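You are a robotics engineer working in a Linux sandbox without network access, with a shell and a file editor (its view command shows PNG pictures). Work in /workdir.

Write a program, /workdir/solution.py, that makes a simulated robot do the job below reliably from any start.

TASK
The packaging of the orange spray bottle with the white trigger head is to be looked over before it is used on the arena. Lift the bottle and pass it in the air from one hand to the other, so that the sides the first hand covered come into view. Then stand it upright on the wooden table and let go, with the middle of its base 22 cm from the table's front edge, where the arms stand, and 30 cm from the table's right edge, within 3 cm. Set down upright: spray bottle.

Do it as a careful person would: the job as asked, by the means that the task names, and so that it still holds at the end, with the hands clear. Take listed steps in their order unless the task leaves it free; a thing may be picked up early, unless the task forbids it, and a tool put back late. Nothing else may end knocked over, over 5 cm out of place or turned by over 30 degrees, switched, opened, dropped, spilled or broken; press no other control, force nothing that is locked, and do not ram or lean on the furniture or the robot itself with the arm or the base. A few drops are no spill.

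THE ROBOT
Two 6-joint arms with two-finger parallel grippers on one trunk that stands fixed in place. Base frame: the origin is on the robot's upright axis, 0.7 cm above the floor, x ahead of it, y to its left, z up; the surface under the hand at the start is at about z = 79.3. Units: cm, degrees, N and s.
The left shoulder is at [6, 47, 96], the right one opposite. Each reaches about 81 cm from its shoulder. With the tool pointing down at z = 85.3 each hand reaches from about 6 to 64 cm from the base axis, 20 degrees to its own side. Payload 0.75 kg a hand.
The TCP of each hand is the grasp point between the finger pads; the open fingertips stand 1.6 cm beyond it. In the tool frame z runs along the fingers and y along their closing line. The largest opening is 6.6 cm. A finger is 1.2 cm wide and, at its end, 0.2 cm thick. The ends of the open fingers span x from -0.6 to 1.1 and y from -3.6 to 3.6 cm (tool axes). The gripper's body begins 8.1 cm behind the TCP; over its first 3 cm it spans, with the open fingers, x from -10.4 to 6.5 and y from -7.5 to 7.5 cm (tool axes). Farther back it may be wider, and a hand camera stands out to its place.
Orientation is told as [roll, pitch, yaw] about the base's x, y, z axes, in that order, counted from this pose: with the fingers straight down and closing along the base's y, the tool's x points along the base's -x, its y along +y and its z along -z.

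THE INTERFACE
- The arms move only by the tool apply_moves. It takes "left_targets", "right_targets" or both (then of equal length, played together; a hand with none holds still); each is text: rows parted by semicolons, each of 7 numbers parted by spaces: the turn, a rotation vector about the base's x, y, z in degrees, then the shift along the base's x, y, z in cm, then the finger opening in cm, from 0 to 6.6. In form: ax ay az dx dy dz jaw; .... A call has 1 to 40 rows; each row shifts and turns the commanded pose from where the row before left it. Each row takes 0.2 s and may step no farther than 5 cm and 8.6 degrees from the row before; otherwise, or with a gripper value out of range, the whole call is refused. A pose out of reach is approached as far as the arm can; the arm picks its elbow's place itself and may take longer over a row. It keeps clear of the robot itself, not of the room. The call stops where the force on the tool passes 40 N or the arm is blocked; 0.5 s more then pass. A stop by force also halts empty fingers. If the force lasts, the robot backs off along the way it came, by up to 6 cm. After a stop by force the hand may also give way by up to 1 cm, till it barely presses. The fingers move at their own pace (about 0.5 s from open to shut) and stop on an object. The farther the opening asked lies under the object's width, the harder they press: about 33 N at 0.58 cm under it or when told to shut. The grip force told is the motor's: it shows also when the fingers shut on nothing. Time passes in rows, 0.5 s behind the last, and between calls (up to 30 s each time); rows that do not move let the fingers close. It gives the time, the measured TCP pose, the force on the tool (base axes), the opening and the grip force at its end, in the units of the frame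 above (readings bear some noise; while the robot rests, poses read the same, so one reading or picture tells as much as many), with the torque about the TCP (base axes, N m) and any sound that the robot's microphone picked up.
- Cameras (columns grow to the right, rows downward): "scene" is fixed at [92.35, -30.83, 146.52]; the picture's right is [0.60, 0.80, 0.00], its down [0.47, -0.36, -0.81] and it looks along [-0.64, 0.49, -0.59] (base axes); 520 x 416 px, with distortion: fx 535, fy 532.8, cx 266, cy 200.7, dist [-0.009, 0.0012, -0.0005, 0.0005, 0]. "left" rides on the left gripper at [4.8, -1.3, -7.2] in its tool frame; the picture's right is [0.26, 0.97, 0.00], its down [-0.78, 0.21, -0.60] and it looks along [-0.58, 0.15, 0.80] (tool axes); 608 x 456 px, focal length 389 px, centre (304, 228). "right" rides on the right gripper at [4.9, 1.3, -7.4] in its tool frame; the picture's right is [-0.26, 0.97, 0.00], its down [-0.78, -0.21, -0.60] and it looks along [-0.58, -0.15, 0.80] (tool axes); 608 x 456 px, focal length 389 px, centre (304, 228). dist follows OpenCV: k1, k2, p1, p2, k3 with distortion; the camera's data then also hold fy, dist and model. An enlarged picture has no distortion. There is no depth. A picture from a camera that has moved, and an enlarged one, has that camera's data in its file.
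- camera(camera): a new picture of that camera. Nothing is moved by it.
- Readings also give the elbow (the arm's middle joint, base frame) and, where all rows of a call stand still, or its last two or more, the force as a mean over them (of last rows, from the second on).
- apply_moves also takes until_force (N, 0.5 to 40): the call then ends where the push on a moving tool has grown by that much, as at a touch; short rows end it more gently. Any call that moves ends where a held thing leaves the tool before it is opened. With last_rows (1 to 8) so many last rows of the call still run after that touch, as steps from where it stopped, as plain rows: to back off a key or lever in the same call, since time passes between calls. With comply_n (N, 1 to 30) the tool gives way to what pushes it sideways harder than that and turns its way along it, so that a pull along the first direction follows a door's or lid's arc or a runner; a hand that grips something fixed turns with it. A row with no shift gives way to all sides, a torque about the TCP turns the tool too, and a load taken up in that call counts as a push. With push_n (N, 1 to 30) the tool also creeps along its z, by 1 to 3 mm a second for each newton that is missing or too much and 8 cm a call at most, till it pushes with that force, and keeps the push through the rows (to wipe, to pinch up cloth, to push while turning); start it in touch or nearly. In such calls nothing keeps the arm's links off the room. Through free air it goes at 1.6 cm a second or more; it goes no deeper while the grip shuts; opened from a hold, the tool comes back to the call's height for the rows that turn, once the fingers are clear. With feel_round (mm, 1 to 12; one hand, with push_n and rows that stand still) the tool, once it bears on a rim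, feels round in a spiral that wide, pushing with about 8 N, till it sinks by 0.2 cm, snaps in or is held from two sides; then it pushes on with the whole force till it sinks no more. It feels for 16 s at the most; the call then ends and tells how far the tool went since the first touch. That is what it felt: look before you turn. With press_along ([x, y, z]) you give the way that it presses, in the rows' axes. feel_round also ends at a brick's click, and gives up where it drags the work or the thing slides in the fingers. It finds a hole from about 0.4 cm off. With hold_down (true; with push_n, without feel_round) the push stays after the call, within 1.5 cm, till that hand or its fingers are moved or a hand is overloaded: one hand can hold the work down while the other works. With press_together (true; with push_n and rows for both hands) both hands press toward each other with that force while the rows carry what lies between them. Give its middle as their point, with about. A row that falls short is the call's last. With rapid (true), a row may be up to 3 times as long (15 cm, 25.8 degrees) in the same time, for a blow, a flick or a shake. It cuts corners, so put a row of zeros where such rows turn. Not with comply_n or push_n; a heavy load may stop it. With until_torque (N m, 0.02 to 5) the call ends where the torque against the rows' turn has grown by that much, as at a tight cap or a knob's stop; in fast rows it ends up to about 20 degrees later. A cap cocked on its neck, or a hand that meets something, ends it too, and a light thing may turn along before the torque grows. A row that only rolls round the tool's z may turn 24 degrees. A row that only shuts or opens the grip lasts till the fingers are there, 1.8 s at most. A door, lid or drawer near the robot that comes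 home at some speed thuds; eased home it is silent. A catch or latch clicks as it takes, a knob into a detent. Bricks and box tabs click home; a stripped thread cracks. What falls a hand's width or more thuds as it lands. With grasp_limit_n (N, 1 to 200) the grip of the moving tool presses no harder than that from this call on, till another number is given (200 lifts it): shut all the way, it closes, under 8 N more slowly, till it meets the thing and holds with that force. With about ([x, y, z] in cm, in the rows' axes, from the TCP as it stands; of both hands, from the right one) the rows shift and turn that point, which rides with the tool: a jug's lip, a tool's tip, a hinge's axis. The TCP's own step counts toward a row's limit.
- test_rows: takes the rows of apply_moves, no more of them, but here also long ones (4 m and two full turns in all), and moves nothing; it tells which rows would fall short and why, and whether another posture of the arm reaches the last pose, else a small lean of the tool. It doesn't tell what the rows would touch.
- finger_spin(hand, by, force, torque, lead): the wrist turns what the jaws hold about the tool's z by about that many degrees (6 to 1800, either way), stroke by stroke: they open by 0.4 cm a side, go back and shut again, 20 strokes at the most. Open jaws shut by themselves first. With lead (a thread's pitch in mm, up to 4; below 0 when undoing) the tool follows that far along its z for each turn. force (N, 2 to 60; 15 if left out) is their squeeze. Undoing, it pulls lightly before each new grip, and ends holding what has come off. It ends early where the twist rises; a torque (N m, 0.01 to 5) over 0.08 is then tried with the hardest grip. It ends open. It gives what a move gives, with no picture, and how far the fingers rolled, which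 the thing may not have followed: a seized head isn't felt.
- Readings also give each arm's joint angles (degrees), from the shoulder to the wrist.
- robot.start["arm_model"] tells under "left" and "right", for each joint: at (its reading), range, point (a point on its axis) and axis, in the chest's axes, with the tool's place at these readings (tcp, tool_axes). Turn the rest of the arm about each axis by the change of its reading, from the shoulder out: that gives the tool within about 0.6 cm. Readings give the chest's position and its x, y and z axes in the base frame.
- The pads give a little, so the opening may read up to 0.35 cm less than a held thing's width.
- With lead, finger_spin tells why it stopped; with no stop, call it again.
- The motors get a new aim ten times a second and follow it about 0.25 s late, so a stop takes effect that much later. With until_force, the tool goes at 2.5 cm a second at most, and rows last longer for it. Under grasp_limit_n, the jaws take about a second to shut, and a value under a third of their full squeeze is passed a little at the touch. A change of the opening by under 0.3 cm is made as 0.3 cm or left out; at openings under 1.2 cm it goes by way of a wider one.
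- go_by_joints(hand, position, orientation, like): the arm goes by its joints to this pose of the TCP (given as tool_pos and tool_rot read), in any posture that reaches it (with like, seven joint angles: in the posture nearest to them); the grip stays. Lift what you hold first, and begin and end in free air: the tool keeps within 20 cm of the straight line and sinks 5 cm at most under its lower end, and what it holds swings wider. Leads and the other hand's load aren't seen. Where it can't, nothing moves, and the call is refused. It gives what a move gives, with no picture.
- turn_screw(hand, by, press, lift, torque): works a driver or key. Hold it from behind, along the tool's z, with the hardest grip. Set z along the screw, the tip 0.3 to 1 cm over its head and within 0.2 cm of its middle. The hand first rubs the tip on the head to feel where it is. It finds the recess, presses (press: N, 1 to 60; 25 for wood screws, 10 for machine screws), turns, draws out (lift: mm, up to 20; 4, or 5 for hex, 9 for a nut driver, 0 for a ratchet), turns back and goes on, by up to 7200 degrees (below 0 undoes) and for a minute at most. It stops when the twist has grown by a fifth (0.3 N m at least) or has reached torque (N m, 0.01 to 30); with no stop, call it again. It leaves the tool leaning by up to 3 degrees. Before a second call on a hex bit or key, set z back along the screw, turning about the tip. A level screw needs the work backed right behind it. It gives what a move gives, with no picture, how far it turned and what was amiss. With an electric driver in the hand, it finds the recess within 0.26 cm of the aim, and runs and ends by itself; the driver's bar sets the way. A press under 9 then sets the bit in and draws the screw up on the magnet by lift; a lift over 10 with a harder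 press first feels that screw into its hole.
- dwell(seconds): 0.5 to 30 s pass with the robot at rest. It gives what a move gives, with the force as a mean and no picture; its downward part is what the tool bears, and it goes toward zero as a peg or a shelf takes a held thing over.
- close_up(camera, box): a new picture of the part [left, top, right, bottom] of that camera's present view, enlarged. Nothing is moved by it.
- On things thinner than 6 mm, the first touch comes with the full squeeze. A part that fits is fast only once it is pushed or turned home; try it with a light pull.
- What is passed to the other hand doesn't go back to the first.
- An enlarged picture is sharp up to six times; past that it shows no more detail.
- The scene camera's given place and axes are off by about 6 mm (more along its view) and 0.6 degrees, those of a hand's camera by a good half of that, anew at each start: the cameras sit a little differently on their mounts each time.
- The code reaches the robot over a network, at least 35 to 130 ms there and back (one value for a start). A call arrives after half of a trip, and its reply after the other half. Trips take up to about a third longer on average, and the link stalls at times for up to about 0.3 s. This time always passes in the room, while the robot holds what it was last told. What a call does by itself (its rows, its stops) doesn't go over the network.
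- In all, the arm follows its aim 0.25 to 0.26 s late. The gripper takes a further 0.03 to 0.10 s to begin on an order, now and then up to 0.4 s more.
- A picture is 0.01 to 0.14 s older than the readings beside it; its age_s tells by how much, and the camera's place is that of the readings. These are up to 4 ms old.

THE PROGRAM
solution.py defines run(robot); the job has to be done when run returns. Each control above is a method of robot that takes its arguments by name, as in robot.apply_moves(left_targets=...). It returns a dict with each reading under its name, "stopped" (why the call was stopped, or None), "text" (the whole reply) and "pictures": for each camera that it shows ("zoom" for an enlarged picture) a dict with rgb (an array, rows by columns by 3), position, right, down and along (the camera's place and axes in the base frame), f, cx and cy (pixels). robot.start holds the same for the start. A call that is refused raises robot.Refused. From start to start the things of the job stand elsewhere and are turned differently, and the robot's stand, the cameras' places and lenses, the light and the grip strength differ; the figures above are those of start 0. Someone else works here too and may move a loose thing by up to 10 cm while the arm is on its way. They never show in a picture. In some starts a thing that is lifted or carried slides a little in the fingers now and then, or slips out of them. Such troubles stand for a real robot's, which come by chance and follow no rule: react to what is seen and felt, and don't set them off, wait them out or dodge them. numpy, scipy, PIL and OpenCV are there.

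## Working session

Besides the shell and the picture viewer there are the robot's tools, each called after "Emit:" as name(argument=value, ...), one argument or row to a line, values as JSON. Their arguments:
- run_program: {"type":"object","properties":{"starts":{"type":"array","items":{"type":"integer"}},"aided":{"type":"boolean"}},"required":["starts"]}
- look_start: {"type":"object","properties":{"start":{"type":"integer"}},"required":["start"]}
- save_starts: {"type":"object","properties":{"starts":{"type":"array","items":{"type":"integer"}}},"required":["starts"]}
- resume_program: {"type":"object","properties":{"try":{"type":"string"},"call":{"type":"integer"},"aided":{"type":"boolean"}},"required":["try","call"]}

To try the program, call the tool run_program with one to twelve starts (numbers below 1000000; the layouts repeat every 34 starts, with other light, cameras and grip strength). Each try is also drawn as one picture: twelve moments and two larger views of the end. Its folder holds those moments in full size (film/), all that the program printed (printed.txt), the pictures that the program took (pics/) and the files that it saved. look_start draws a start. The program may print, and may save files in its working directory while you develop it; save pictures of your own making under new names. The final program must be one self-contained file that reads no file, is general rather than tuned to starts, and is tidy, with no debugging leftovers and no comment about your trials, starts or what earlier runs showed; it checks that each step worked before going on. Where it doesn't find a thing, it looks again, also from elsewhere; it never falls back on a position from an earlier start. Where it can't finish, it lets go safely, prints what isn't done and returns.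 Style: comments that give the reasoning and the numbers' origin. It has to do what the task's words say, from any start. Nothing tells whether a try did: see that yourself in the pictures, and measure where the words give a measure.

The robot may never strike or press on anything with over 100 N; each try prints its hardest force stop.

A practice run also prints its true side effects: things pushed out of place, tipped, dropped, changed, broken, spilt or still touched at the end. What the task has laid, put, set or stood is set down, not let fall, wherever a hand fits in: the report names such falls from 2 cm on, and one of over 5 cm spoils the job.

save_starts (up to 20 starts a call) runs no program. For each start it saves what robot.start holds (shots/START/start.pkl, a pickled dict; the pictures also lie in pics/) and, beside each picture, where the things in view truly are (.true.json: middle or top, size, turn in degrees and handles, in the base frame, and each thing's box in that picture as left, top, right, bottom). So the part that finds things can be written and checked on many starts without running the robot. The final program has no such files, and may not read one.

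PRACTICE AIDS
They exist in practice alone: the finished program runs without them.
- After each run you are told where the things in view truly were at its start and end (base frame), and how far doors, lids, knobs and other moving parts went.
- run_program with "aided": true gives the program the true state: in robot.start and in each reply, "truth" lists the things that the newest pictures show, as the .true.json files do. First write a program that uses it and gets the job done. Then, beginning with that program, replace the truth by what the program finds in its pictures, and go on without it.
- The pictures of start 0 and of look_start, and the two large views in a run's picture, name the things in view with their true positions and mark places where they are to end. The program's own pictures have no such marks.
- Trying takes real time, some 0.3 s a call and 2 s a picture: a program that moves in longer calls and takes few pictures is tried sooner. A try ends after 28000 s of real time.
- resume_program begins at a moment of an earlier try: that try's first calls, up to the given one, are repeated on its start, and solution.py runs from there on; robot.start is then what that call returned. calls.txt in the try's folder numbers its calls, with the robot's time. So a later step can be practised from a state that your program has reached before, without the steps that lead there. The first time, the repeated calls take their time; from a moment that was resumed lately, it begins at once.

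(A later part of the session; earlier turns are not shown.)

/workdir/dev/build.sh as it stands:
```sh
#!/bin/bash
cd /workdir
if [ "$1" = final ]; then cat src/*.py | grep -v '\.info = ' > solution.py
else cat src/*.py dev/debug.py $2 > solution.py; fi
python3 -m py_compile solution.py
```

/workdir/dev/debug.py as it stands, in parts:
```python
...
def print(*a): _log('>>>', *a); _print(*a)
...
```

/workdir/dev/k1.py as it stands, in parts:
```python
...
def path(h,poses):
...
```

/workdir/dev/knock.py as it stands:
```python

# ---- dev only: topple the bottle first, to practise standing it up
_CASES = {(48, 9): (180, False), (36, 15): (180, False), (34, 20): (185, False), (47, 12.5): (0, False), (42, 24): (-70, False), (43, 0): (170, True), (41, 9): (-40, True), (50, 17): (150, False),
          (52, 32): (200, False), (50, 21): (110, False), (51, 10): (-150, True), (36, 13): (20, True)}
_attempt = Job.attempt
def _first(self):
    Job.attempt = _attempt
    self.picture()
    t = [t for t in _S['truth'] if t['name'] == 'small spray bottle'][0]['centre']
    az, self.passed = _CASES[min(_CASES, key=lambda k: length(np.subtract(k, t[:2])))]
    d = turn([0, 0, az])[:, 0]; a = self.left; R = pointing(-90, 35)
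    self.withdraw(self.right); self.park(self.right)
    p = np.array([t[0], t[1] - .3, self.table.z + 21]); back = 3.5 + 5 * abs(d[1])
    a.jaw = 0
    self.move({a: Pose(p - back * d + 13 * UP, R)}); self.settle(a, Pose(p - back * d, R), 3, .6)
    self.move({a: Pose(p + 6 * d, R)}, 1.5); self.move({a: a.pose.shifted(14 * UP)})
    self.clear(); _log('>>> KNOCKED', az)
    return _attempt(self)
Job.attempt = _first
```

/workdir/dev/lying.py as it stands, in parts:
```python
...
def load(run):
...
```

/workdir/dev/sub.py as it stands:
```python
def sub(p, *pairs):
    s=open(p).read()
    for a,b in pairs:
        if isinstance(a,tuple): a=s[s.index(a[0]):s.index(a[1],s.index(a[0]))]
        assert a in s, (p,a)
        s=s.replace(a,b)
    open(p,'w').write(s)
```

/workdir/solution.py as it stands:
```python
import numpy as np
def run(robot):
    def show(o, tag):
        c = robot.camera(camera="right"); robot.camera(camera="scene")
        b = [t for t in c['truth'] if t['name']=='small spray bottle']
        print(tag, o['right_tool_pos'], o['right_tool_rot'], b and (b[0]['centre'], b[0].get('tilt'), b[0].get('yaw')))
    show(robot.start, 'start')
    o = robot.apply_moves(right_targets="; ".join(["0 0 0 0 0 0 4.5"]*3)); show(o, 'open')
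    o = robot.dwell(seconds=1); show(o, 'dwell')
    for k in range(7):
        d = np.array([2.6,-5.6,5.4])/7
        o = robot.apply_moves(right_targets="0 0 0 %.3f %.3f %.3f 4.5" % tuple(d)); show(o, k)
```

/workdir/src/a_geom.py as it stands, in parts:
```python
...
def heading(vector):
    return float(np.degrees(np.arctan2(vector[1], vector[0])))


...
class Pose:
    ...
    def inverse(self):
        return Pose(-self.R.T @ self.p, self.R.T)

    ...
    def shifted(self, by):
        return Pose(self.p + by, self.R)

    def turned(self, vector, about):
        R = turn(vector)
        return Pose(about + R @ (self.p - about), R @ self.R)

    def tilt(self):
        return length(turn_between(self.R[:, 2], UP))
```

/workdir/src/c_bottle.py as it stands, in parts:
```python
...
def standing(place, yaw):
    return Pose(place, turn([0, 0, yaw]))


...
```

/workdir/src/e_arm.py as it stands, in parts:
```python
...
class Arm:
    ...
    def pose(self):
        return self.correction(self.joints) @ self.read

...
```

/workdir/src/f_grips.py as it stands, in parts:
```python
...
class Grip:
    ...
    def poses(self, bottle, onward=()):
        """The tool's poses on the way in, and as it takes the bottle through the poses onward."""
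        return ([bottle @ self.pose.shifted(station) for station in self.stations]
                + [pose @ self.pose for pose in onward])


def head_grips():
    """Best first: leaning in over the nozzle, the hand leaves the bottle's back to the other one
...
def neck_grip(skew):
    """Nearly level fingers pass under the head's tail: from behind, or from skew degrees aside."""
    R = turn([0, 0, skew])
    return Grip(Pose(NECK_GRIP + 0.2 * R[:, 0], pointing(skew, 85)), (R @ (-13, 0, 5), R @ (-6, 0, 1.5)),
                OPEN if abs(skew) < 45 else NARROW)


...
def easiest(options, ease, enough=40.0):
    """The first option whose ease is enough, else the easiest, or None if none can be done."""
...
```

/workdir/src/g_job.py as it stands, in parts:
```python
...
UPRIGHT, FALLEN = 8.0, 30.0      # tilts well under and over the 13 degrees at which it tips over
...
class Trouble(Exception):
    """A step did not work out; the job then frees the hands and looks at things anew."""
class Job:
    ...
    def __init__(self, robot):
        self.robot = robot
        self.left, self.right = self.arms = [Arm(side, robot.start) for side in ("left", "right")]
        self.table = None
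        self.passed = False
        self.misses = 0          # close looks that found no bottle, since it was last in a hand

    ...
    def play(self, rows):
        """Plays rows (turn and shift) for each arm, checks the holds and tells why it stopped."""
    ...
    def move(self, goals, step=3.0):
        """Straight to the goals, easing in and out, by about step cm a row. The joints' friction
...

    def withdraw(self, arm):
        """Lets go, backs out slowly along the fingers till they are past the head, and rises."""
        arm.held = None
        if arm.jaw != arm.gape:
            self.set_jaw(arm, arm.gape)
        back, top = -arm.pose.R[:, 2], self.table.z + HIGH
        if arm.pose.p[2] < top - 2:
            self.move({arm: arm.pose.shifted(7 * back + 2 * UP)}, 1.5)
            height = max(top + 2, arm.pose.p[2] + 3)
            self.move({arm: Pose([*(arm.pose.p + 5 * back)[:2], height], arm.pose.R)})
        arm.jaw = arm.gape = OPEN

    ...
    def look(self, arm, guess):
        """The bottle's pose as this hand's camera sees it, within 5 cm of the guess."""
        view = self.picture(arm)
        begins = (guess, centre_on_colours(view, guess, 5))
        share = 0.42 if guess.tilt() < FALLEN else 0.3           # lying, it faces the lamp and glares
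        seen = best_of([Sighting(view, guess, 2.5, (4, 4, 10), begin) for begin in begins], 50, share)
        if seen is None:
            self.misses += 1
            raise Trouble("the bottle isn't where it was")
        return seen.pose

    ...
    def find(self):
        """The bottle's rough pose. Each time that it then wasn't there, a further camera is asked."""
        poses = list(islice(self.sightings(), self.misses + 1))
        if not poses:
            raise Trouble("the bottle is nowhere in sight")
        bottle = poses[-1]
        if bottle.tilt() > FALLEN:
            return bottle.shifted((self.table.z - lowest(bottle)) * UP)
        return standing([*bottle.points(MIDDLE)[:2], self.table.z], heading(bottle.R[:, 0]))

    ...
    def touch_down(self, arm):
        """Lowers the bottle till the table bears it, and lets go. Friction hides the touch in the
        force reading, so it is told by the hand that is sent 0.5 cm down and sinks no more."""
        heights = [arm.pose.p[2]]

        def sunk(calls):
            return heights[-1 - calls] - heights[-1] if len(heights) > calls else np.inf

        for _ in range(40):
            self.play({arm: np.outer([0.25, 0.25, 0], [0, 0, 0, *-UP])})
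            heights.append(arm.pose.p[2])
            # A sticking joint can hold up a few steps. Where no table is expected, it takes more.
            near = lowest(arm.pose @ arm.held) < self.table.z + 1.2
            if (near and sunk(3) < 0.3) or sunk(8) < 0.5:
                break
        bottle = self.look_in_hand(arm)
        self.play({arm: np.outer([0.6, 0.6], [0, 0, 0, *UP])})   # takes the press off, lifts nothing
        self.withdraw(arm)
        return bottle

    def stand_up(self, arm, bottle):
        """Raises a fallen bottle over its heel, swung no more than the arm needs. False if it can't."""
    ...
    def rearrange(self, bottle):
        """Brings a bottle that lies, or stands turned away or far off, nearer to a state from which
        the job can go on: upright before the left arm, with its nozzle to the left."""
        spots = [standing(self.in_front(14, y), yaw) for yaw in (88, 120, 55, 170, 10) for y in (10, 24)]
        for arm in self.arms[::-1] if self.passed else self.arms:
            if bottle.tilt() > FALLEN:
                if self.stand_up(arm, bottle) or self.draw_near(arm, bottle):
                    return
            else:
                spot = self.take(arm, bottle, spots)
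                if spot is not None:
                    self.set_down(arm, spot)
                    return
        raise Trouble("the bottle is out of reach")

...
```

View /tmp/m.jpg

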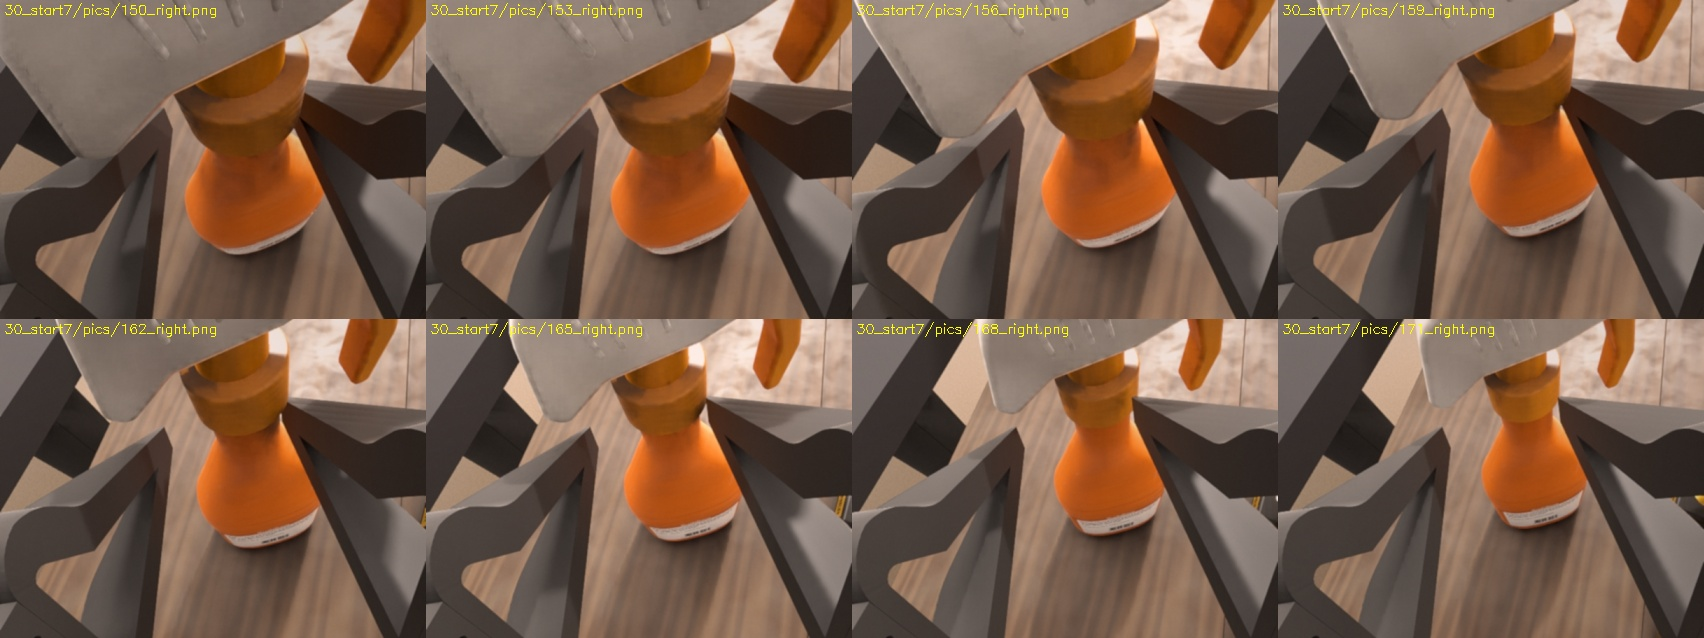

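```bash
cd /workdir && cp -r src src_bak30 && cat > /tmp/e.py <<'E'
import sys; sys.path.insert(0,'dev')
from sub import sub
sub('src/g_job.py',
("        self.misses = 0          # close looks that found no bottle, since it was last in a hand",
 "        self.misses = 0          # finds that came to nothing, since the bottle was last in a hand"),
('''    def withdraw(self, arm):
        """Lets go, backs out slowly along the fingers till they are past the head, and rises."""''',
'''    def withdraw(self, arm, aside=0.0):
        """Lets go, backs out slowly along the fingers till they are past the head, and rises.
        Halfway out, where the tips leave the neck, it has veered aside cm along the closing line."""'''),
("            self.move({arm: arm.pose.shifted(7 * back + 2 * UP)}, 1.5)",
 "            self.move({arm: arm.pose.shifted(7 * back + 2 * UP + 2 * aside * arm.pose.R[:, 1])}, 1.5)"),
("        share = 0.42 if guess.tilt() < FALLEN else 0.3           # lying",
 "        share = 0.42 if guess.tilt() < FALLEN else 0.25          # lying"),
('''Each time that it then wasn't there, a further camera is asked."""''',
 '''Each time that it came to nothing, a further camera is asked."""'''),
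("        bottle = poses[-1]\n", "        bottle = poses[self.misses % len(poses)]\n"),
('''        self.play({arm: np.outer([0.6, 0.6], [0, 0, 0, *UP])})   # takes the press off, lifts nothing
        self.withdraw(arm)
''','''        self.play({arm: np.outer([0.6, 0.6], [0, 0, 0, *UP])})   # takes the press off, lifts nothing
        # Once free, the bottle rights itself. The hand follows it, so that neither finger drags it.
        righted = standing(bottle.p, heading(bottle.R[:, 0])) @ arm.held.inverse()
        self.withdraw(arm, np.clip((righted.p - arm.pose.p) @ arm.pose.R[:, 1], -1, 1) * (bottle.tilt() < FALLEN))
'''),
('''        raise Trouble("the bottle is out of reach")''','''        self.misses += 1
        raise Trouble("the bottle is out of reach")'''),
)
E
python3 /tmp/e.py; grep -n -E '>>>|force|HELD' runs/028_start0/log.txt | cut -c1-200 | head -40; echo; grep -n -E '>>>|force' runs/028_start6/log.txt | cut -c1-200 | head
```

```text
29:>>> KNOCKED 180
38:#43 68s l 2 [ 0.2 -0.3 -0.4] -> [26.9  7.8 81.5] F [-2.  1.  5.] w 4.56 2.7 stopped in row 2 (left hand): the force on the tool passed its limit at 46 
41:#46 72s l 2 [ 0.2 -0.2 -0.4] -> [27.   7.8 81.5] F [-1. -1.  6.] w 4.59 3.1 stopped in row 2 (left hand): the force on the tool passed its limit at 46 
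45:#50 75s l 2 [ 0.2  0.  -0.6] -> [27.1  7.7 81.6] F [-3.  4.  4.] w 4.56 2.6 stopped in row 2 (left hand): the force on the tool passed its limit at 58 
47:#52 77s l 2 [ 0.3 -0.  -0.6] -> [27.1  7.7 81.6] F [-3.  2.  6.] w 4.59 3.1 stopped in row 2 (left hand): the force on the tool passed its limit at 48 
52:  HELD 56 left tilt 98.6 mid [30.   6.5 80.6] foot 82.3 yaw 95 tilt [  9.2 -98.1] tcp [-0.  -1.9 14.9] | TRUE mid [29.5  6.2 81.3] foot 76.8 yaw 98 tilt 99
63:  HELD 66 left tilt 4.2 mid [43.7  8.9 92.9] foot 81.7 yaw 122 tilt [-3.2  2.8] tcp [ 0.1 -1.1 14.8] | TRUE mid [43.7  8.9 92.7] foot 81.2 yaw 118 tilt 4
70:  HELD 72 left tilt 0.2 mid [44.9  9.7 95.7] foot 84.4 yaw 122 tilt [-0.2  0.1] tcp [ 0.1 -1.1 14.8] | TRUE mid [44.9  9.7 95.5] foot 84.2 yaw 118 tilt 0
76:  HELD 77 left tilt 0.4 mid [44.8  9.8 93.3] foot 82.1 yaw 122 tilt [ 0.2 -0.4] tcp [ 0.2 -1.1 14.8] | TRUE mid [44.8  9.9 93.1] foot 81.8 yaw 119 tilt 1
87:  HELD 87 left tilt 1.5 mid [44.3  9.7 90.8] foot 79.6 yaw 122 tilt [-1.4  0.5] tcp [ 0.2 -1.2 14.8] | TRUE mid [44.5  9.8 90.5] foot 79.3 yaw 118 tilt 1
111:  HELD 110 left tilt 0.6 mid [44.5  9.9 90.8] foot 79.6 yaw 115 tilt [0.6 0.1] tcp [ 0.2 -0.2 20.3] | TRUE mid [44.4 10.1 90.5] foot 79.3 yaw 117 tilt 0
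117:  HELD 115 left tilt 1.9 mid [44.9  9.2 98.5] foot 87.2 yaw 115 tilt [-1.6 -1. ] tcp [ 0.3 -0.2 20.2] | TRUE mid [44.8  9.6 98.3] foot 86.9 yaw 116 tilt 2
122:  HELD 120 left tilt 0.3 mid [40.3  0.1 97.8] foot 86.5 yaw 88 tilt [-0.1  0.3] tcp [ 0.3 -0.2 20.4] | TRUE mid [40.5  0.4 97.6] foot 86.3 yaw 88 tilt 1
133:  HELD 131 right tilt 0.8 mid [40.3  0.1 97.5] foot 86.3 yaw 88 tilt [0.6 0.5] tcp [ 0.2 -0.  14.6] | TRUE mid [40.5  0.4 97.6] foot 86.3 yaw 88 tilt 1
142:  HELD 139 right tilt 0.5 mid [49.  -9.2 95.5] foot 84.2 yaw 65 tilt [-0.5 -0. ] tcp [ 0.2 -0.  14.6] | TRUE mid [49.4 -8.9 95.5] foot 84.2 yaw 65 tilt 1
147:  HELD 143 right tilt 0.7 mid [48.7 -9.4 92.6] foot 81.3 yaw 65 tilt [0.1 0.7] tcp [ 0.2 -0.  14.6] | TRUE mid [49.1 -9.1 92.6] foot 81.4 yaw 65 tilt 0
158:  HELD 153 right tilt 0.6 mid [49.  -9.4 90.4] foot 79.2 yaw 64 tilt [-0.4  0.4] tcp [ 0.2  0.  14.6] | TRUE mid [49.4 -9.  90.5] foot 79.3 yaw 65 tilt 0
164:>>> The bottle stands 22.0 cm from the front edge and 29.6 cm from the right edge.
167:>>> Done: the bottle was passed from hand to hand and stands at its place.

31:>>> KNOCKED 170
65:#68 96s r 3 [ 0.   0.  -0.5] -> [ 27.1 -18.3  81.3] F [3. 2. 3.] w 2.49 31.9 stopped in row 3 (right hand): the force on the tool passed its limit at 40
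91:>>> Trouble: the right hand has lost the bottle
105:>>> Trouble: the bottle isn't where it was
225:>>> The bottle stands 22.4 cm from the front edge and 30.1 cm from the right edge.
228:>>> Done: the bottle was passed from hand to hand and stands at its place.
```

```bash
cd /workdir && cat > /tmp/e.py <<'E'
import sys; sys.path.insert(0,'dev')
from sub import sub
sub('src/g_job.py',
('''        self.withdraw(arm, np.clip((righted.p - arm.pose.p) @ arm.pose.R[:, 1], -1, 1) * (bottle.tilt() < FALLEN))
''','''        aside = (righted.p - arm.pose.p) @ arm.pose.R[:, 1] if bottle.tilt() < FALLEN else 0.0
        self.withdraw(arm, np.clip(aside, -1, 1))                # any farther would bring it near the head
'''),
)
E
python3 /tmp/e.py; dev/build.sh dev dev/knock.py; awk 'length>112' src/*.py
```

```text
(no output)
```

Emit:
run_program(
  starts=[7,4,2],
  aided=true,
)

```text
start 7: the program ran to its end; ended at 231 s after 184 calls; force stops 0; side effects: none; picture: runs/031_start7/film.png
truly, at the start (base frame, cm): small spray bottle middle [51.4, 10.3, 91.8], turned -87.0 degrees; table front strip top [42.4, 35.4, 80.6], turned -87.0 degrees; small spray bottle trigger middle [51.2, 13.4, 98.6], turned to -0.0 degrees (shut 0.0, open 20.0); blue armour brick middle [63.6, 24.0, 84.8], turned 13.0 degrees; white flipper toy robot rear wheels middle [64.0, 24.1, 81.7], turned to -0.0 degrees (shut 0.0, open 360.0)
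truly, at the end (base frame, cm): small spray bottle middle [53.6, -7.5, 91.8], turned -146.0 degrees; table front strip top [42.4, 35.4, 80.6], turned -87.0 degrees; small spray bottle trigger middle [56.1, -5.8, 98.6], turned to -0.0 degrees (shut 0.0, open 20.0); blue armour brick middle [63.6, 24.0, 84.8], turned 13.0 degrees; white flipper toy robot rear wheels middle [64.0, 24.1, 81.7], turned to -0.0 degrees (shut 0.0, open 360.0)
truly, parts that move: small spray bottle trigger turns from 0 (shut) to 20 (open) degrees: -0 at the start, -0 to -0 on the way, -0 at the end; white flipper toy robot rear wheels turns from 0 (shut) to 360 (open) degrees: -0 at the start, -0 to -0 on the way, -0 at the end; red score dial turns from 0 (shut) to 200 (open) degrees: 0 at the start, 0 to 0 on the way, 0 at the end; grey scoop of the white robot turns from 0 (shut) to 70 (open) degrees: -0 at the start, -0 to -0 on the way, -0 at the end; white flipper toy robot front wheels turns from 0 (shut) to 360 (open) degrees: -0 at the start, -0 to -0 on the way, -0 at the end; blue score dial turns from 0 (shut) to 200 (open) degrees: 0 at the start, 0 to 0 on the way, 0 at the end
The bottle stands 22.3 cm from the front edge and 30.3 cm from the right edge.
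Done: the bottle was passed from hand to hand and stands at its place.

start 4: the program ran to its end; ended at 189 s after 165 calls; force stops 0; side effects: none; picture: runs/031_start4/film.png
truly, at the start (base frame, cm): small spray bottle middle [36.1, 15.0, 90.6], turned -86.0 degrees; table front strip top [37.1, 32.9, 79.4], turned -86.0 degrees; small spray bottle trigger middle [35.9, 18.0, 97.4], turned to -0.0 degrees (shut 0.0, open 20.0); blue armour brick middle [58.5, 21.9, 83.6], turned 14.0 degrees; trophy cup middle [60.3, -10.5, 84.6], turned -96.0 degrees; white flipper toy robot rear wheels middle [58.9, 22.0, 80.5], turned to -0.0 degrees (shut 0.0, open 360.0); white flipper toy robot middle [62.5, 22.9, 81.3], turned 14.0 degrees; red score dial middle [63.0, -23.0, 81.1], turned to 0.0 degrees (shut 0.0, open 200.0); blue score dial middle [63.7, -32.1, 81.1], turned to 0.0 degrees (shut 0.0, open 200.0)
truly, at the end (base frame, cm): small spray bottle middle [48.2, -10.1, 90.6], turned -116.0 degrees; table front strip top [37.1, 32.9, 79.4], turned -86.0 degrees; small spray bottle trigger middle [49.5, -7.3, 97.4], turned to -0.0 degrees (shut 0.0, open 20.0); blue armour brick middle [58.5, 21.9, 83.6], turned 14.0 degrees; white flipper toy robot rear wheels middle [58.9, 22.0, 80.5], turned to -0.0 degrees (shut 0.0, open 360.0); white flipper toy robot middle [62.5, 22.9, 81.3], turned 14.0 degrees; blue score dial middle [63.7, -32.1, 81.1], turned to 0.0 degrees (shut 0.0, open 200.0)
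truly, parts that move: small spray bottle trigger turns from 0 (shut) to 20 (open) degrees: -0 at the start, -0 to -0 on the way, -0 at the end; white flipper toy robot rear wheels turns from 0 (shut) to 360 (open) degrees: -0 at the start, -0 to -0 on the way, -0 at the end; red score dial turns from 0 (shut) to 200 (open) degrees: 0 at the start, 0 to 0 on the way, 0 at the end; blue score dial turns from 0 (shut) to 200 (open) degrees: 0 at the start, 0 to 0 on the way, 0 at the end; grey scoop of the white robot turns from 0 (shut) to 70 (open) degrees: -0 at the start, -0 to -0 on the way, -0 at the end; white flipper toy robot front wheels turns from 0 (shut) to 360 (open) degrees: -0 at the start, -0 to -0 on the way, -0 at the end; green flipper toy robot rear wheels turns from 0 (shut) to 360 (open) degrees: -0 at the start, -0 to -0 on the way, -0 at the end; grey scoop of the green robot turns from 0 (shut) to 70 (open) degrees: -0 at the start, -0 to -0 on the way, -0 at the end
Trouble: the left hand has lost the bottle
The bottle stands 21.6 cm from the front edge and 30.0 cm from the right edge.
Done: the bottle was passed from hand to hand and stands at its place.

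start 2: the program ran to its end; ended at 308 s after 230 calls; force stops 4, the hardest at 40 N; side effects: none; picture: runs/031_start2/film.png
truly, at the start (base frame, cm): small spray bottle middle [50.8, 21.4, 92.1], turned -93.0 degrees; table front strip top [39.6, 30.6, 80.9], turned -93.0 degrees; trophy cup middle [56.8, -15.5, 86.2], turned -103.0 degrees; red score dial middle [57.8, -28.3, 82.6], turned to 0.0 degrees (shut 0.0, open 200.0); small spray bottle trigger middle [51.0, 24.5, 98.9], turned to -0.0 degrees (shut 0.0, open 20.0); blue armour brick middle [59.3, 16.9, 85.1], turned 7.0 degrees; blue score dial middle [57.2, -37.4, 82.6], turned to 0.0 degrees (shut 0.0, open 200.0); grey flywheel middle [70.0, 71.9, 85.3], turned to 0.0 degrees (shut 0.0, open 360.0); white flipper toy robot middle [63.4, 17.4, 82.8], turned 7.0 degrees
truly, at the end (base frame, cm): small spray bottle middle [44.3, -15.3, 92.1], turned 74.0 degrees; table front strip top [39.6, 30.6, 80.9], turned -93.0 degrees; small spray bottle trigger middle [43.4, -18.3, 98.9], turned to -0.0 degrees (shut 0.0, open 20.0); blue score dial middle [57.2, -37.4, 82.6], turned to 0.0 degrees (shut 0.0, open 200.0); red score dial middle [57.8, -28.3, 82.6], turned to 0.0 degrees (shut 0.0, open 200.0); blue armour brick middle [59.3, 16.9, 85.1], turned 7.0 degrees; trophy cup middle [56.8, -15.5, 86.2], turned -103.0 degrees
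truly, parts that move: red score dial turns from 0 (shut) to 200 (open) degrees: 0 at the start, 0 to 0 on the way, 0 at the end; small spray bottle trigger turns from 0 (shut) to 20 (open) degrees: -0 at the start, -0 to -0 on the way, -0 at the end; blue score dial turns from 0 (shut) to 200 (open) degrees: 0 at the start, 0 to 0 on the way, 0 at the end; grey flywheel turns from 0 (shut) to 360 (open) degrees: 0 at the start, 0 to 0 on the way, 0 at the end; grey scoop of the white robot turns from 0 (shut) to 70 (open) degrees: -0 at the start, -0 to -0 on the way, -0 at the end; white flipper toy robot rear wheels turns from 0 (shut) to 360 (open) degrees: -0 at the start, -0 to -0 on the way, -0 at the end; white flipper toy robot front wheels turns from 0 (shut) to 360 (open) degrees: -0 at the start, -0 to -0 on the way, -0 at the end
Trouble: the way is blocked
Trouble: the bottle is out of reach
Trouble: the bottle is out of reach
Trouble: the bottle isn't where it was
Trouble: the bottle is out of reach
The bottle stands 21.8 cm from the front edge and 29.7 cm from the right edge.
Done: the bottle was passed from hand to hand and stands at its place.
```

```bash
cd /workdir && sed -n '28,140p' runs/031_start2/log.txt | cut -c1-215 | grep -v -E '^#[0-9]+ [0-9]+s [lr] 3 \[ 0\.   0\.  -0\.5\]'
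```

```text
#34 47s l 3 [0. 0. 0.] -> [ 48.9  27.1 115.8] F [-17.   4. -11.] w 6.6 0.1 
#35 49s l 7 [-11.5   9.1  -0.2] -> [ 37.8  36.3 115.3] F [13.  0.  4.] w 6.6 0.1 
>>> KNOCKED 110
  look 36 scene  174 0.74 0.72 mid [36.7 34.7 84.7] foot 85.5 yaw 31 tilt [-80.  -49.8] tcp  | TRUE mid [35.7 33.7 83.1] foot 79.5 yaw 33 tilt 95
#37 59s JOINTS left [  3.4 -19.8   0.   91.    2.  108.7 -49.5] -> [  3.3 -18.6   0.   91.8   2.2 108.5 -49. ] [ 30.1  44.9 115. ] None
#38 60s l 2 [-0.3  0.   0.9] -> [ 29.8  45.  116. ] F [-0.  2. -8.] w 6.6 0.0 
#39 62s l 7 [ -0.1  -0.1 -17.2] -> [29.3 44.9 99.6] F [ 1. -2.  5.] w 4.51 0.0 
  look 40 left  188 0.66 0.54 mid [36.1 33.8 83.1] foot 83.3 yaw 32 tilt [-76.8 -49. ] tcp [ -0.6 -16.9  23.2] | TRUE mid [35.7 33.7 83.1] foot 79.5 yaw 33 tilt 95
#41 65s l 9 [  4.1  -7.9 -11.9] -> [33.1 37.3 87.4] F [-8.  4.  1.] w 4.51 0.0 
  look 42 left  171 0.70 0.69 mid [36.3 33.4 83.3] foot 84.0 yaw 32 tilt [-79.  -50.4] tcp [-0.7 -4.6 15.1] | TRUE mid [35.7 33.7 83.1] foot 79.5 yaw 33 tilt 95
#43 66s l 4 [ 0.7 -0.6 -4.3] -> [34.1 36.4 83.5] F [3. 0. 6.] w 4.51 0.0 
#44 67s l 2 [-0.3  0.3 -0.3] -> [33.7 36.7 83.1] F [ 1. -2.  6.] w 4.51 0.1 
  look 45 left  113 0.59 0.84 mid [36.3 33.3 82.9] foot 83.5 yaw 33 tilt [-78.5 -50.1] tcp [-0.3 -0.6 14.6] | TRUE mid [35.7 33.7 83.1] foot 79.5 yaw 33 tilt 95
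#46 69s l 2 [ 0.1 -0.  -0.3] -> [33.9 36.7 82.8] F [2. 1. 6.] w 4.51 0.0 
#47 70s l 3 [0. 0. 0.] -> [33.9 36.7 82.8] F [0. 2. 5.] w 2.51 32.6 
  look 48 right BAD 31 0.94 0.91 mid [36.6 33.2 82.8] foot 83.9 yaw 32 tilt [-80.4 -50.9] tcp [-35.3 -28.7 -50.9] | TRUE mid [35.6 33.7 83.1] foot 79.5 yaw 34 tilt 95
  look 49 scene  142 0.62 0.65 mid [36.6 34.7 84.6] foot 85.3 yaw 33 tilt [-78.9 -50.5] tcp  | TRUE mid [35.6 33.7 83.1] foot 79.5 yaw 34 tilt 95
  look 50 left  86 0.55 0.78 mid [36.2 33.3 82.9] foot 83.6 yaw 33 tilt [-78.9 -50.4] tcp [-0.1 -0.3 14.6] | TRUE mid [35.6 33.7 83.1] foot 79.5 yaw 34 tilt 95
  HELD 50 left tilt 93.6 mid [36.2 33.3 82.9] foot 83.6 yaw 33 tilt [-78.9 -50.4] tcp [-0.1 -0.3 14.6] | TRUE mid [35.6 33.7 83.1] foot 79.5 yaw 34 tilt 95
#51 72s l 6 [ 0.3 -0.3  3.2] -> [33.8 36.6 85.6] F [-10.   6.  -3.] w 2.49 32.6 
#52 74s l 5 [ 1. -1.  3.] -> [34.9 35.6 88.4] F [-10.   7.  -4.] w 2.49 32.6 
#53 77s l 10 [4.7 2.  0.1] -> [39.4 37.4 88.5] F [-13.   5.  -2.] w 2.49 32.1 
#54 79s l 10 [ 5.4  0.1 -0. ] -> [44.7 37.6 88.3] F [-11.   4.  -2.] w 2.49 32.7 
#55 82s l 10 [ 4.8 -2.1  0. ] -> [48.2 35.7 87.6] F [-7.  2. -2.] w 2.57 33.1 stopped in row 10 (left hand): the force on the tool passed its limit at 40
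#56 84s l 7 [ 1.3 -0.2  0.7] -> [48.3 35.5 87.6] F [-20.   2.   2.] w 2.66 33.2 
#57 85s l 12 [ 4.9 -3.8  0.6] -> [48.4 35.4 87.6] F [-1. -1.  0.] w 2.68 32.7 stopped in row 4 (left hand): the force on the tool passed its limit at 40 
#58 88s l 22 [ 4.8 -3.6  0.6] -> [48.3 35.1 87.4] F [-3.  0. -1.] w 2.68 33.1 stopped in row 9 (left hand): the force on the tool passed its limit at 40 
#59 91s l 40 [ 4.9 -3.3  0.8] -> [48.2 34.9 87.3] F [-3.  0. -1.] w 2.64 32.9 stopped in row 15 (left hand): the force on the tool passed its limit at 40
>>> Trouble: the way is blocked
#60 92s r 2 [-0.1  0.  -0.4] -> [ 38.6 -36.2 118.3] F [ 3. -2.  5.] w 6.6 0.0 
#61 101s l 40 [-10.1 -26.6  14. ] -> [ 38.7   8.6 100.8] F [-2.  8.  1.] w 2.44 30.6 
#62 102s l 2 [-0.6 -0.3  0.4] -> [ 38.    8.3 101.1] F [-3. 13.  0.] w 2.44 31.4 
  look 63 right  73 0.87 0.85 mid [38.2  8.2 96.6] foot 85.4 yaw -105 tilt [-1.5 -6.4] tcp [42.8 13.3 29.7] | TRUE mid [37.8  8.8 96.7] foot 85.2 yaw -104 tilt 7
  look 64 left  94 0.62 0.86 mid [38.1  8.2 97.1] foot 85.9 yaw -105 tilt [-1.8 -6.4] tcp [-0.1  0.2 14.7] | TRUE mid [37.8  8.8 96.7] foot 85.2 yaw -104 tilt 7
  HELD 64 left tilt 6.7 mid [38.1  8.2 97.1] foot 85.9 yaw -105 tilt [-1.8 -6.4] tcp [-0.1  0.2 14.7] | TRUE mid [37.8  8.8 96.7] foot 85.2 yaw -104 tilt 7
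#65 104s l 4 [ 0.7 -0.1  0.2] -> [38.6  7.9 99.5] F [ -2.   0. -16.] w 2.44 31.1 
#66 105s l 3 [0.1 0.3 1.8] -> [ 38.8   8.1 101.2] F [ -1.   0. -14.] w 2.44 30.5 
  look 67 right  70 0.84 0.86 mid [38.2  8.8 96.2] foot 85.0 yaw -104 tilt [ 0.  -0.3] tcp [43.4 11.2 31.5] | TRUE mid [37.9  8.7 96.8] foot 85.6 yaw -103 tilt 0
  look 68 left  111 0.64 0.86 mid [38.3  8.  97.2] foot 86.0 yaw -105 tilt [-0.1 -0.3] tcp [-0.1  0.2 14.6] | TRUE mid [37.9  8.7 96.8] foot 85.6 yaw -103 tilt 0
  HELD 68 left tilt 0.3 mid [38.3  8.  97.2] foot 86.0 yaw -105 tilt [-0.1 -0.3] tcp [-0.1  0.2 14.6] | TRUE mid [37.9  8.7 96.8] foot 85.6 yaw -103 tilt 0
#69 106s l 3 [-0.1  0.1 -2.4] -> [ 38.7   8.2 101.1] F [ 1. -2.  2.] w 2.44 31.1 
#70 108s l 3 [-0.1 -0.  -2.3] -> [38.7  8.3 98.8] F [ 1. -2.  1.] w 2.44 30.7 
  look 71 right  81 0.85 0.87 mid [38.3  8.7 93.8] foot 82.5 yaw -104 tilt [0.2 0.3] tcp [43.4 10.6 34. ] | TRUE mid [37.9  8.9 94.5] foot 83.2 yaw -103 tilt 0
  look 72 left  117 0.68 0.87 mid [38.3  8.2 94.8] foot 83.6 yaw -104 tilt [0.1 0.3] tcp [-0.1  0.2 14.7] | TRUE mid [37.9  8.9 94.5] foot 83.2 yaw -103 tilt 0
  HELD 72 left tilt 0.3 mid [38.3  8.2 94.8] foot 83.6 yaw -104 tilt [0.1 0.3] tcp [-0.1  0.2 14.7] | TRUE mid [37.9  8.9 94.5] foot 83.2 yaw -103 tilt 0
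  look 81 right  92 0.86 0.87 mid [38.4  8.6 91.7] foot 80.5 yaw -104 tilt [0.1 0.3] tcp [43.4 10.3 36. ] | TRUE mid [38.1  9.  92.2] foot 80.9 yaw -103 tilt 0
  look 82 left  114 0.64 0.86 mid [38.5  8.3 92.6] foot 81.3 yaw -104 tilt [0.  0.3] tcp [-0.1  0.2 14.6] | TRUE mid [38.1  9.  92.2] foot 80.9 yaw -103 tilt 0
  HELD 82 left tilt 0.3 mid [38.5  8.3 92.6] foot 81.3 yaw -104 tilt [0.  0.3] tcp [-0.1  0.2 14.6] | TRUE mid [38.1  9.  92.2] foot 80.9 yaw -103 tilt 0
#83 119s l 2 [0.  0.  1.2] -> [38.8  8.3 96.5] F [ 2. -4. -1.] w 2.44 30.8 
#84 121s l 3 [0. 0. 0.] -> [38.8  8.4 96.3] F [ 3. -5. -1.] w 4.53 0.0 
#85 122s l 6 [-6.6  2.3  2.8] -> [32.3 10.5 98.5] F [  4. -12.  -7.] w 4.53 0.0 
#86 125s l 8 [-4.5  2.1 18.1] -> [ 27.7  12.2 116.4] F [ 2. -0. -8.] w 4.53 0.2 
#87 129s JOINTS left [-12.6  -5.5   0.   99.5  62.4 101.9  85.3] -> [-12.5  -5.5   0.   99.6  61.9 101.5  84.9] [ 37.4  36.3 115.3] None
#88 130s l 2 [-0.1 -0.   0.3] -> [ 37.4  36.2 115.5] F [ 1. -3.  5.] w 6.6 0.1 
  look 89 scene  119 0.83 0.91 mid [38.5 10.6 93.1] foot 81.8 yaw -102 tilt [-0.3 -0.5] tcp  | TRUE mid [38.   9.1 92.1] foot 80.9 yaw -103 tilt 0
>>> Trouble: the bottle is out of reach
#90 138s r 2 [-0.1  0.  -0.3] -> [ 38.5 -36.1 117.8] F [ 5. -3.  7.] w 6.6 0.2 
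#91 139s l 2 [0.  0.  0.1] -> [ 37.3  36.2 115.5] F [-2. -2. -0.] w 6.6 0.1 
  look 92 scene  118 0.81 0.91 mid [38.5 10.6 93.1] foot 81.8 yaw -102 tilt [-0.3 -0.4] tcp  | TRUE mid [38.   9.1 92.1] foot 80.9 yaw -103 tilt 0
  look 93 left  191 0.88 0.81 mid [38.1  9.3 93.2] foot 81.9 yaw -104 tilt [-0.6 -0.3] tcp [-25.6  -6.2  34.4] | TRUE mid [38.   9.1 92.1] foot 80.9 yaw -103 tilt 0
>>> Trouble: the bottle is out of reach
#94 148s r 2 [ 0.1 -0.   0.1] -> [ 38.5 -36.1 117.8] F [ 3. -2.  3.] w 6.6 0.0 
#95 149s l 2 [0.  0.  0.1] -> [ 37.4  36.3 115.5] F [-4.  0. -4.] w 6.6 0.0 
  look 96 scene  119 0.83 0.91 mid [38.5 10.6 93.1] foot 81.8 yaw -102 tilt [-0.3 -0.5] tcp  | TRUE mid [38.   9.1 92.1] foot 80.9 yaw -103 tilt 0
  look 97 left  191 0.88 0.82 mid [38.1  9.4 93.2] foot 81.9 yaw -104 tilt [-0.7 -0.4] tcp [-25.6  -6.2  34.3] | TRUE mid [38.   9.1 92.1] foot 80.9 yaw -103 tilt 0
  look 98 right  91 0.88 0.88 mid [38.3  8.  92.4] foot 81.1 yaw 78 tilt [ 0.1 -0.1] tcp [-43.1  -8.6  34.9] | TRUE mid [38.   9.1 92.1] foot 80.9 yaw -103 tilt 0
#99 160s l 9 [  1.8 -21.5  -0.1] -> [ 39.1  15.1 115.3] F [-14.   6.  -6.] w 6.6 0.0 
  look 100 left  153 0.85 0.93 mid [38.2  8.6 93.2] foot 82.0 yaw 77 tilt [-0.7 -0.2] tcp [ 6.  -0.1 34.1] | TRUE mid [38.   9.1 92.1] foot 80.9 yaw -103 tilt 0
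#101 162s l 6 [-1.  -3.3 -8.1] -> [ 38.4  11.7 107.6] F [3. 1. 6.] w 6.6 0.0 
  look 102 left  141 0.76 0.90 mid [38.1  8.5 92.7] foot 81.5 yaw 76 tilt [-0.3 -0.3] tcp [ 3.  -0.3 26.7] | TRUE mid [38.   9.1 92.1] foot 80.9 yaw -103 tilt 0
#103 164s l 6 [-1.  -2.7 -6.3] -> [ 37.3   9.  101.2] F [-2.  2.  5.] w 6.6 0.2 
  look 104 left  147 0.68 0.80 mid [38.   8.2 92.3] foot 81.1 yaw 76 tilt [ 0.3 -0.7] tcp [ 0.5  0.1 20.5] | TRUE mid [38.   9.1 92.1] foot 80.9 yaw -103 tilt 0
#105 165s l 2 [-0.  -0.3 -0.2] -> [ 37.4   8.7 101. ] F [2. 1. 6.] w 6.6 0.0 
#106 167s l 3 [0. 0. 0.] -> [ 37.4   8.7 100.9] F [2. 2. 5.] w 2.38 19.6 
  look 109 left  41 0.62 0.87 mid [38.   8.1 92.6] foot 81.3 yaw 77 tilt [-0.2 -0.4] tcp [ 0.3 -0.1 20.1] | TRUE mid [38.   9.1 92.1] foot 80.9 yaw -103 tilt 0
  HELD 109 left tilt 0.4 mid [38.   8.1 92.6] foot 81.3 yaw 77 tilt [-0.2 -0.4] tcp [ 0.3 -0.1 20.1] | TRUE mid [38.   9.1 92.1] foot 80.9 yaw -103 tilt 0
#110 170s l 9 [0.1 0.  7.3] -> [ 37.9   8.6 105.2] F [  3.  -2. -13.] w 2.38 19.8 
#111 172s l 5 [-0.3  0.2  3.1] -> [ 37.6   8.7 108.1] F [  2.  -2. -13.] w 2.38 20.2 
  look 114 left  42 0.63 0.87 mid [ 38.   8. 100.] foot 88.7 yaw 76 tilt [-0.3 -0.3] tcp [ 0.3 -0.1 20. ] | TRUE mid [38.1  9.  99.5] foot 88.2 yaw -103 tilt 0
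  HELD 114 left tilt 0.5 mid [ 38.   8. 100.] foot 88.7 yaw 76 tilt [-0.3 -0.3] tcp [ 0.3 -0.1 20. ] | TRUE mid [38.1  9.  99.5] foot 88.2 yaw -103 tilt 0
#115 174s l 6 [ 2.9 -4.2 -0.2] -> [ 40.1   4.7 109.6] F [-11.   9.  -8.] w 2.38 20.0 
#116 175s l 3 [ 0.5 -0.3 -1.8] -> [ 40.5   4.4 108.2] F [-3.  2. -2.] w 2.38 19.3 
  look 119 left  47 0.64 0.87 mid [ 41.    3.8 100.1] foot 88.9 yaw 88 tilt [-0.5 -0.7] tcp [ 0.3 -0.1 20. ] | TRUE mid [41.   4.9 99.6] foot 88.3 yaw -91 tilt 1
  HELD 119 left tilt 0.9 mid [ 41.    3.8 100.1] foot 88.9 yaw 88 tilt [-0.5 -0.7] tcp [ 0.3 -0.1 20. ] | TRUE mid [41.   4.9 99.6] foot 88.3 yaw -91 tilt 1
#120 179s r 11 [ 3.8 26.2 -7.4] -> [ 42.   -9.8 110.2] F [-10.  -7.  -0.] w 6.6 0.1 
  look 121 right  137 0.69 0.69 mid [41.   4.1 99.9] foot 88.7 yaw 90 tilt [ 0.6 -0.5] tcp [-12.8   0.7  20.1] | TRUE mid [41.   4.9 99.6] foot 88.3 yaw -91 tilt 1
#122 181s r 5 [ 1.1  7.  -3.8] -> [ 43.  -3. 106.] F [-13. -11.   0.] w 6.6 0.0 
  look 123 right  116 0.64 0.78 mid [41.   4.  99.9] foot 88.7 yaw 89 tilt [ 1.2 -0.7] tcp [-5.9 -0.  16.1] | TRUE mid [41.   4.9 99.6] foot 88.3 yaw -91 tilt 1
#124 183s r 6 [ 0.2  6.1 -1.2] -> [ 43.2   3.1 104.8] F [-14. -14.   1.] w 6.6 0.1 
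  look 125 right BAD 59 0.41 0.45 mid [ 41.    4.2 100. ] foot 88.7 yaw 90 tilt [ 0.7 -0.8] tcp [-0.  -0.  14.8] | TRUE mid [41.   4.9 99.6] foot 88.3 yaw -91 tilt 1
>>> Trouble: the bottle isn't where it was
#126 185s r 6 [-0.2 -7.   2.6] -> [ 43.6  -3.2 105.9] F [14. 13. -4.] w 6.6 0.0 
#127 187s r 6 [-0.8 -4.9 11.9] -> [ 43.3  -8.1 117.5] F [-2.  1. -8.] w 6.6 0.1 
#128 189s r 11 [ -4.7 -28.    0.4] -> [ 38.4 -36.8 119.4] F [ 1.  2. -8.] w 6.6 0.1 
#129 193s l 27 [-2.   4.4 -1.8] -> [ 39.7   6.6 105.4] F [ 14. -14.  -4.] w 2.38 19.5 
#130 195s l 13 [-1.2  2.2  0.9] -> [ 39.7   6.7 105.4] F [ 13. -14.  -6.] w 2.38 20.1 
#131 196s l 13 [-1.2  2.1  0.9] -> [ 39.8   7.  105.4] F [ 12. -15.  -4.] w 2.38 19.9 
#132 197s l 13 [-1.3  1.8  1. ] -> [ 40.    7.3 105.4] F [ 12. -13.  -4.] w 2.38 18.9 
#133 199s l 12 [-1.5  1.5  1. ] -> [ 40.2   7.6 105.5] F [ 12. -14.  -6.] w 2.38 19.6 
#134 200s l 12 [-1.7  1.2  0.9] -> [ 40.3   7.8 105.4] F [ 13. -14.  -5.] w 2.38 19.9 
```

```bash
cd /workdir && dev/build.sh final && cat > /tmp/t.py <<'E'
import sys, pickle; sys.path.insert(0,'.')
from solution import *
st = pickle.load(open('runs/031_start2/log.pkl','rb'))['start']
arms=[Arm(s,st) for s in ('left','right')]
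z=80.9
def take(arm,bottle,targets,extra=()):
    grips=list(head_grips())+list(extra)
    if arm.side=='right': grips=[neck_grip(s) for s in (0,-15,15,-30,30,-50,50,-75,75,-100,100)]+grips
    grips=[g for g in grips if arm.ease(g.poses(bottle))>0]
    def ease(g,t):
        on=(bottle,t.turned(-g.twist*UP,t.p)); return arm.ease(g.poses(bottle,[p.shifted(LIFT*UP) for p in on]))
    for t in targets:
        g=easiest(grips,lambda g:ease(g,t),20)
        if g: return len(grips),round(heading(t.R[:,0])),t.p[1],round(ease(g,t))
    return len(grips),None
spots=[standing([38,y,z],yaw) for yaw in (88,120,55,170,10,-150,-30) for y in (10,24)]
for pl in ((38,9),(48,24)):
  for yaw in (-170,-150,-130,-103,-80,-55,-30,-10,10,170):
    b=standing([*pl,z],yaw); print(pl,yaw,[take(a,b,spots) for a in arms],flush=True)
E
time python3 /tmp/t.py
```

```text
(38, 9) -170 [(7, 170, np.float64(10.0), 36), (6, 170, np.float64(10.0), 22)]
(38, 9) -150 [(4, 170, np.float64(10.0), 31), (7, 170, np.float64(10.0), 20)]
(38, 9) -130 [(0, None), (5, -150, np.float64(10.0), 28)]
(38, 9) -103 [(0, None), (6, None)]
(38, 9) -80 [(1, None), (7, -30, np.float64(10.0), 4)]
(38, 9) -55 [(1, 88, np.float64(10.0), 5), (3, -30, np.float64(10.0), 25)]
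(38, 9) -30 [(1, 88, np.float64(10.0), 5), (4, 10, np.float64(10.0), 18)]
(38, 9) -10 [(0, None), (5, 10, np.float64(10.0), 25)]
(38, 9) 10 [(0, None), (6, 55, np.float64(10.0), 14)]
(38, 9) 170 [(7, 170, np.float64(10.0), 46), (3, 120, np.float64(10.0), 12)]
(48, 24) -170 [(8, 88, np.float64(10.0), 9), (0, None)]
(48, 24) -150 [(8, 170, np.float64(10.0), 37), (0, None)]
(48, 24) -130 [(6, 170, np.float64(10.0), 32), (0, None)]
(48, 24) -103 [(0, None), (0, None)]
(48, 24) -80 [(1, 88, np.float64(10.0), 6), (0, None)]
(48, 24) -55 [(1, 88, np.float64(10.0), 9), (0, None)]
(48, 24) -30 [(1, 88, np.float64(10.0), 11), (0, None)]
(48, 24) -10 [(1, 88, np.float64(10.0), 10), (0, None)]
(48, 24) 10 [(1, 88, np.float64(10.0), 8), (0, None)]
(48, 24) 170 [(8, 88, np.float64(10.0), 11), (0, None)]
real	0m28.826s
user	0m28.667s
sys	0m0.076s
```

```bash
cd /workdir && cat >> /tmp/t.py <<'E'
E
sed -i 's/^for pl in.*/def hg(azimuth,lean):\n    w=turn([0,0,azimuth])@[-np.tan(np.radians(0.7*(lean-30))),0,1]; return Grip(Pose(HEAD_GRIP,pointing(azimuth,lean)),(14*w,5.5*w))\nex=[hg(0,65)]\nfor pl in ((38,9),(48,24),(38,24)):/; s/take(a,b,spots)/take(a,b,spots,ex)/' /tmp/t.py; sed -i 's/t.p\[1\]/int(t.p[1])/' /tmp/t.py; time python3 /tmp/t.py
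```

```text
(38, 9) -170 [(7, 170, 10, 36), (6, 170, 10, 22)]
(38, 9) -150 [(4, 170, 10, 31), (7, 170, 10, 20)]
(38, 9) -130 [(1, -150, 10, 6), (5, -150, 10, 28)]
(38, 9) -103 [(1, -150, 10, 6), (6, None)]
(38, 9) -80 [(2, -150, 10, 6), (7, -30, 10, 4)]
(38, 9) -55 [(2, 88, 10, 5), (3, -30, 10, 25)]
(38, 9) -30 [(2, 88, 10, 5), (4, 10, 10, 18)]
(38, 9) -10 [(1, 55, 24, 19), (5, 10, 10, 25)]
(38, 9) 10 [(1, 55, 24, 19), (7, 55, 10, 14)]
(38, 9) 170 [(7, 170, 10, 46), (3, 120, 10, 12)]
(48, 24) -170 [(8, 88, 10, 9), (0, None)]
(48, 24) -150 [(8, 170, 10, 37), (0, None)]
(48, 24) -130 [(6, 170, 10, 32), (0, None)]
(48, 24) -103 [(1, -150, 10, 6), (0, None)]
(48, 24) -80 [(2, 88, 10, 6), (0, None)]
(48, 24) -55 [(2, 88, 10, 9), (0, None)]
(48, 24) -30 [(1, 88, 10, 11), (0, None)]
(48, 24) -10 [(2, 88, 10, 10), (0, None)]
(48, 24) 10 [(2, 88, 10, 8), (0, None)]
(48, 24) 170 [(8, 88, 10, 11), (0, None)]
(38, 24) -170 [(9, 88, 10, 13), (0, None)]
(38, 24) -150 [(9, 88, 10, 13), (0, None)]
(38, 24) -130 [(8, 88, 10, 13), (2, None)]
(38, 24) -103 [(4, 88, 10, 12), (1, None)]
(38, 24) -80 [(3, 88, 10, 13), (0, None)]
(38, 24) -55 [(3, 88, 10, 13), (1, None)]
(38, 24) -30 [(2, 88, 10, 13), (2, None)]
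(38, 24) -10 [(3, 88, 10, 13), (0, None)]
(38, 24) 10 [(3, 88, 10, 13), (2, None)]
(38, 24) 170 [(9, 88, 10, 13), (1, None)]
real	0m40.526s
user	0m40.289s
sys	0m0.054s
```

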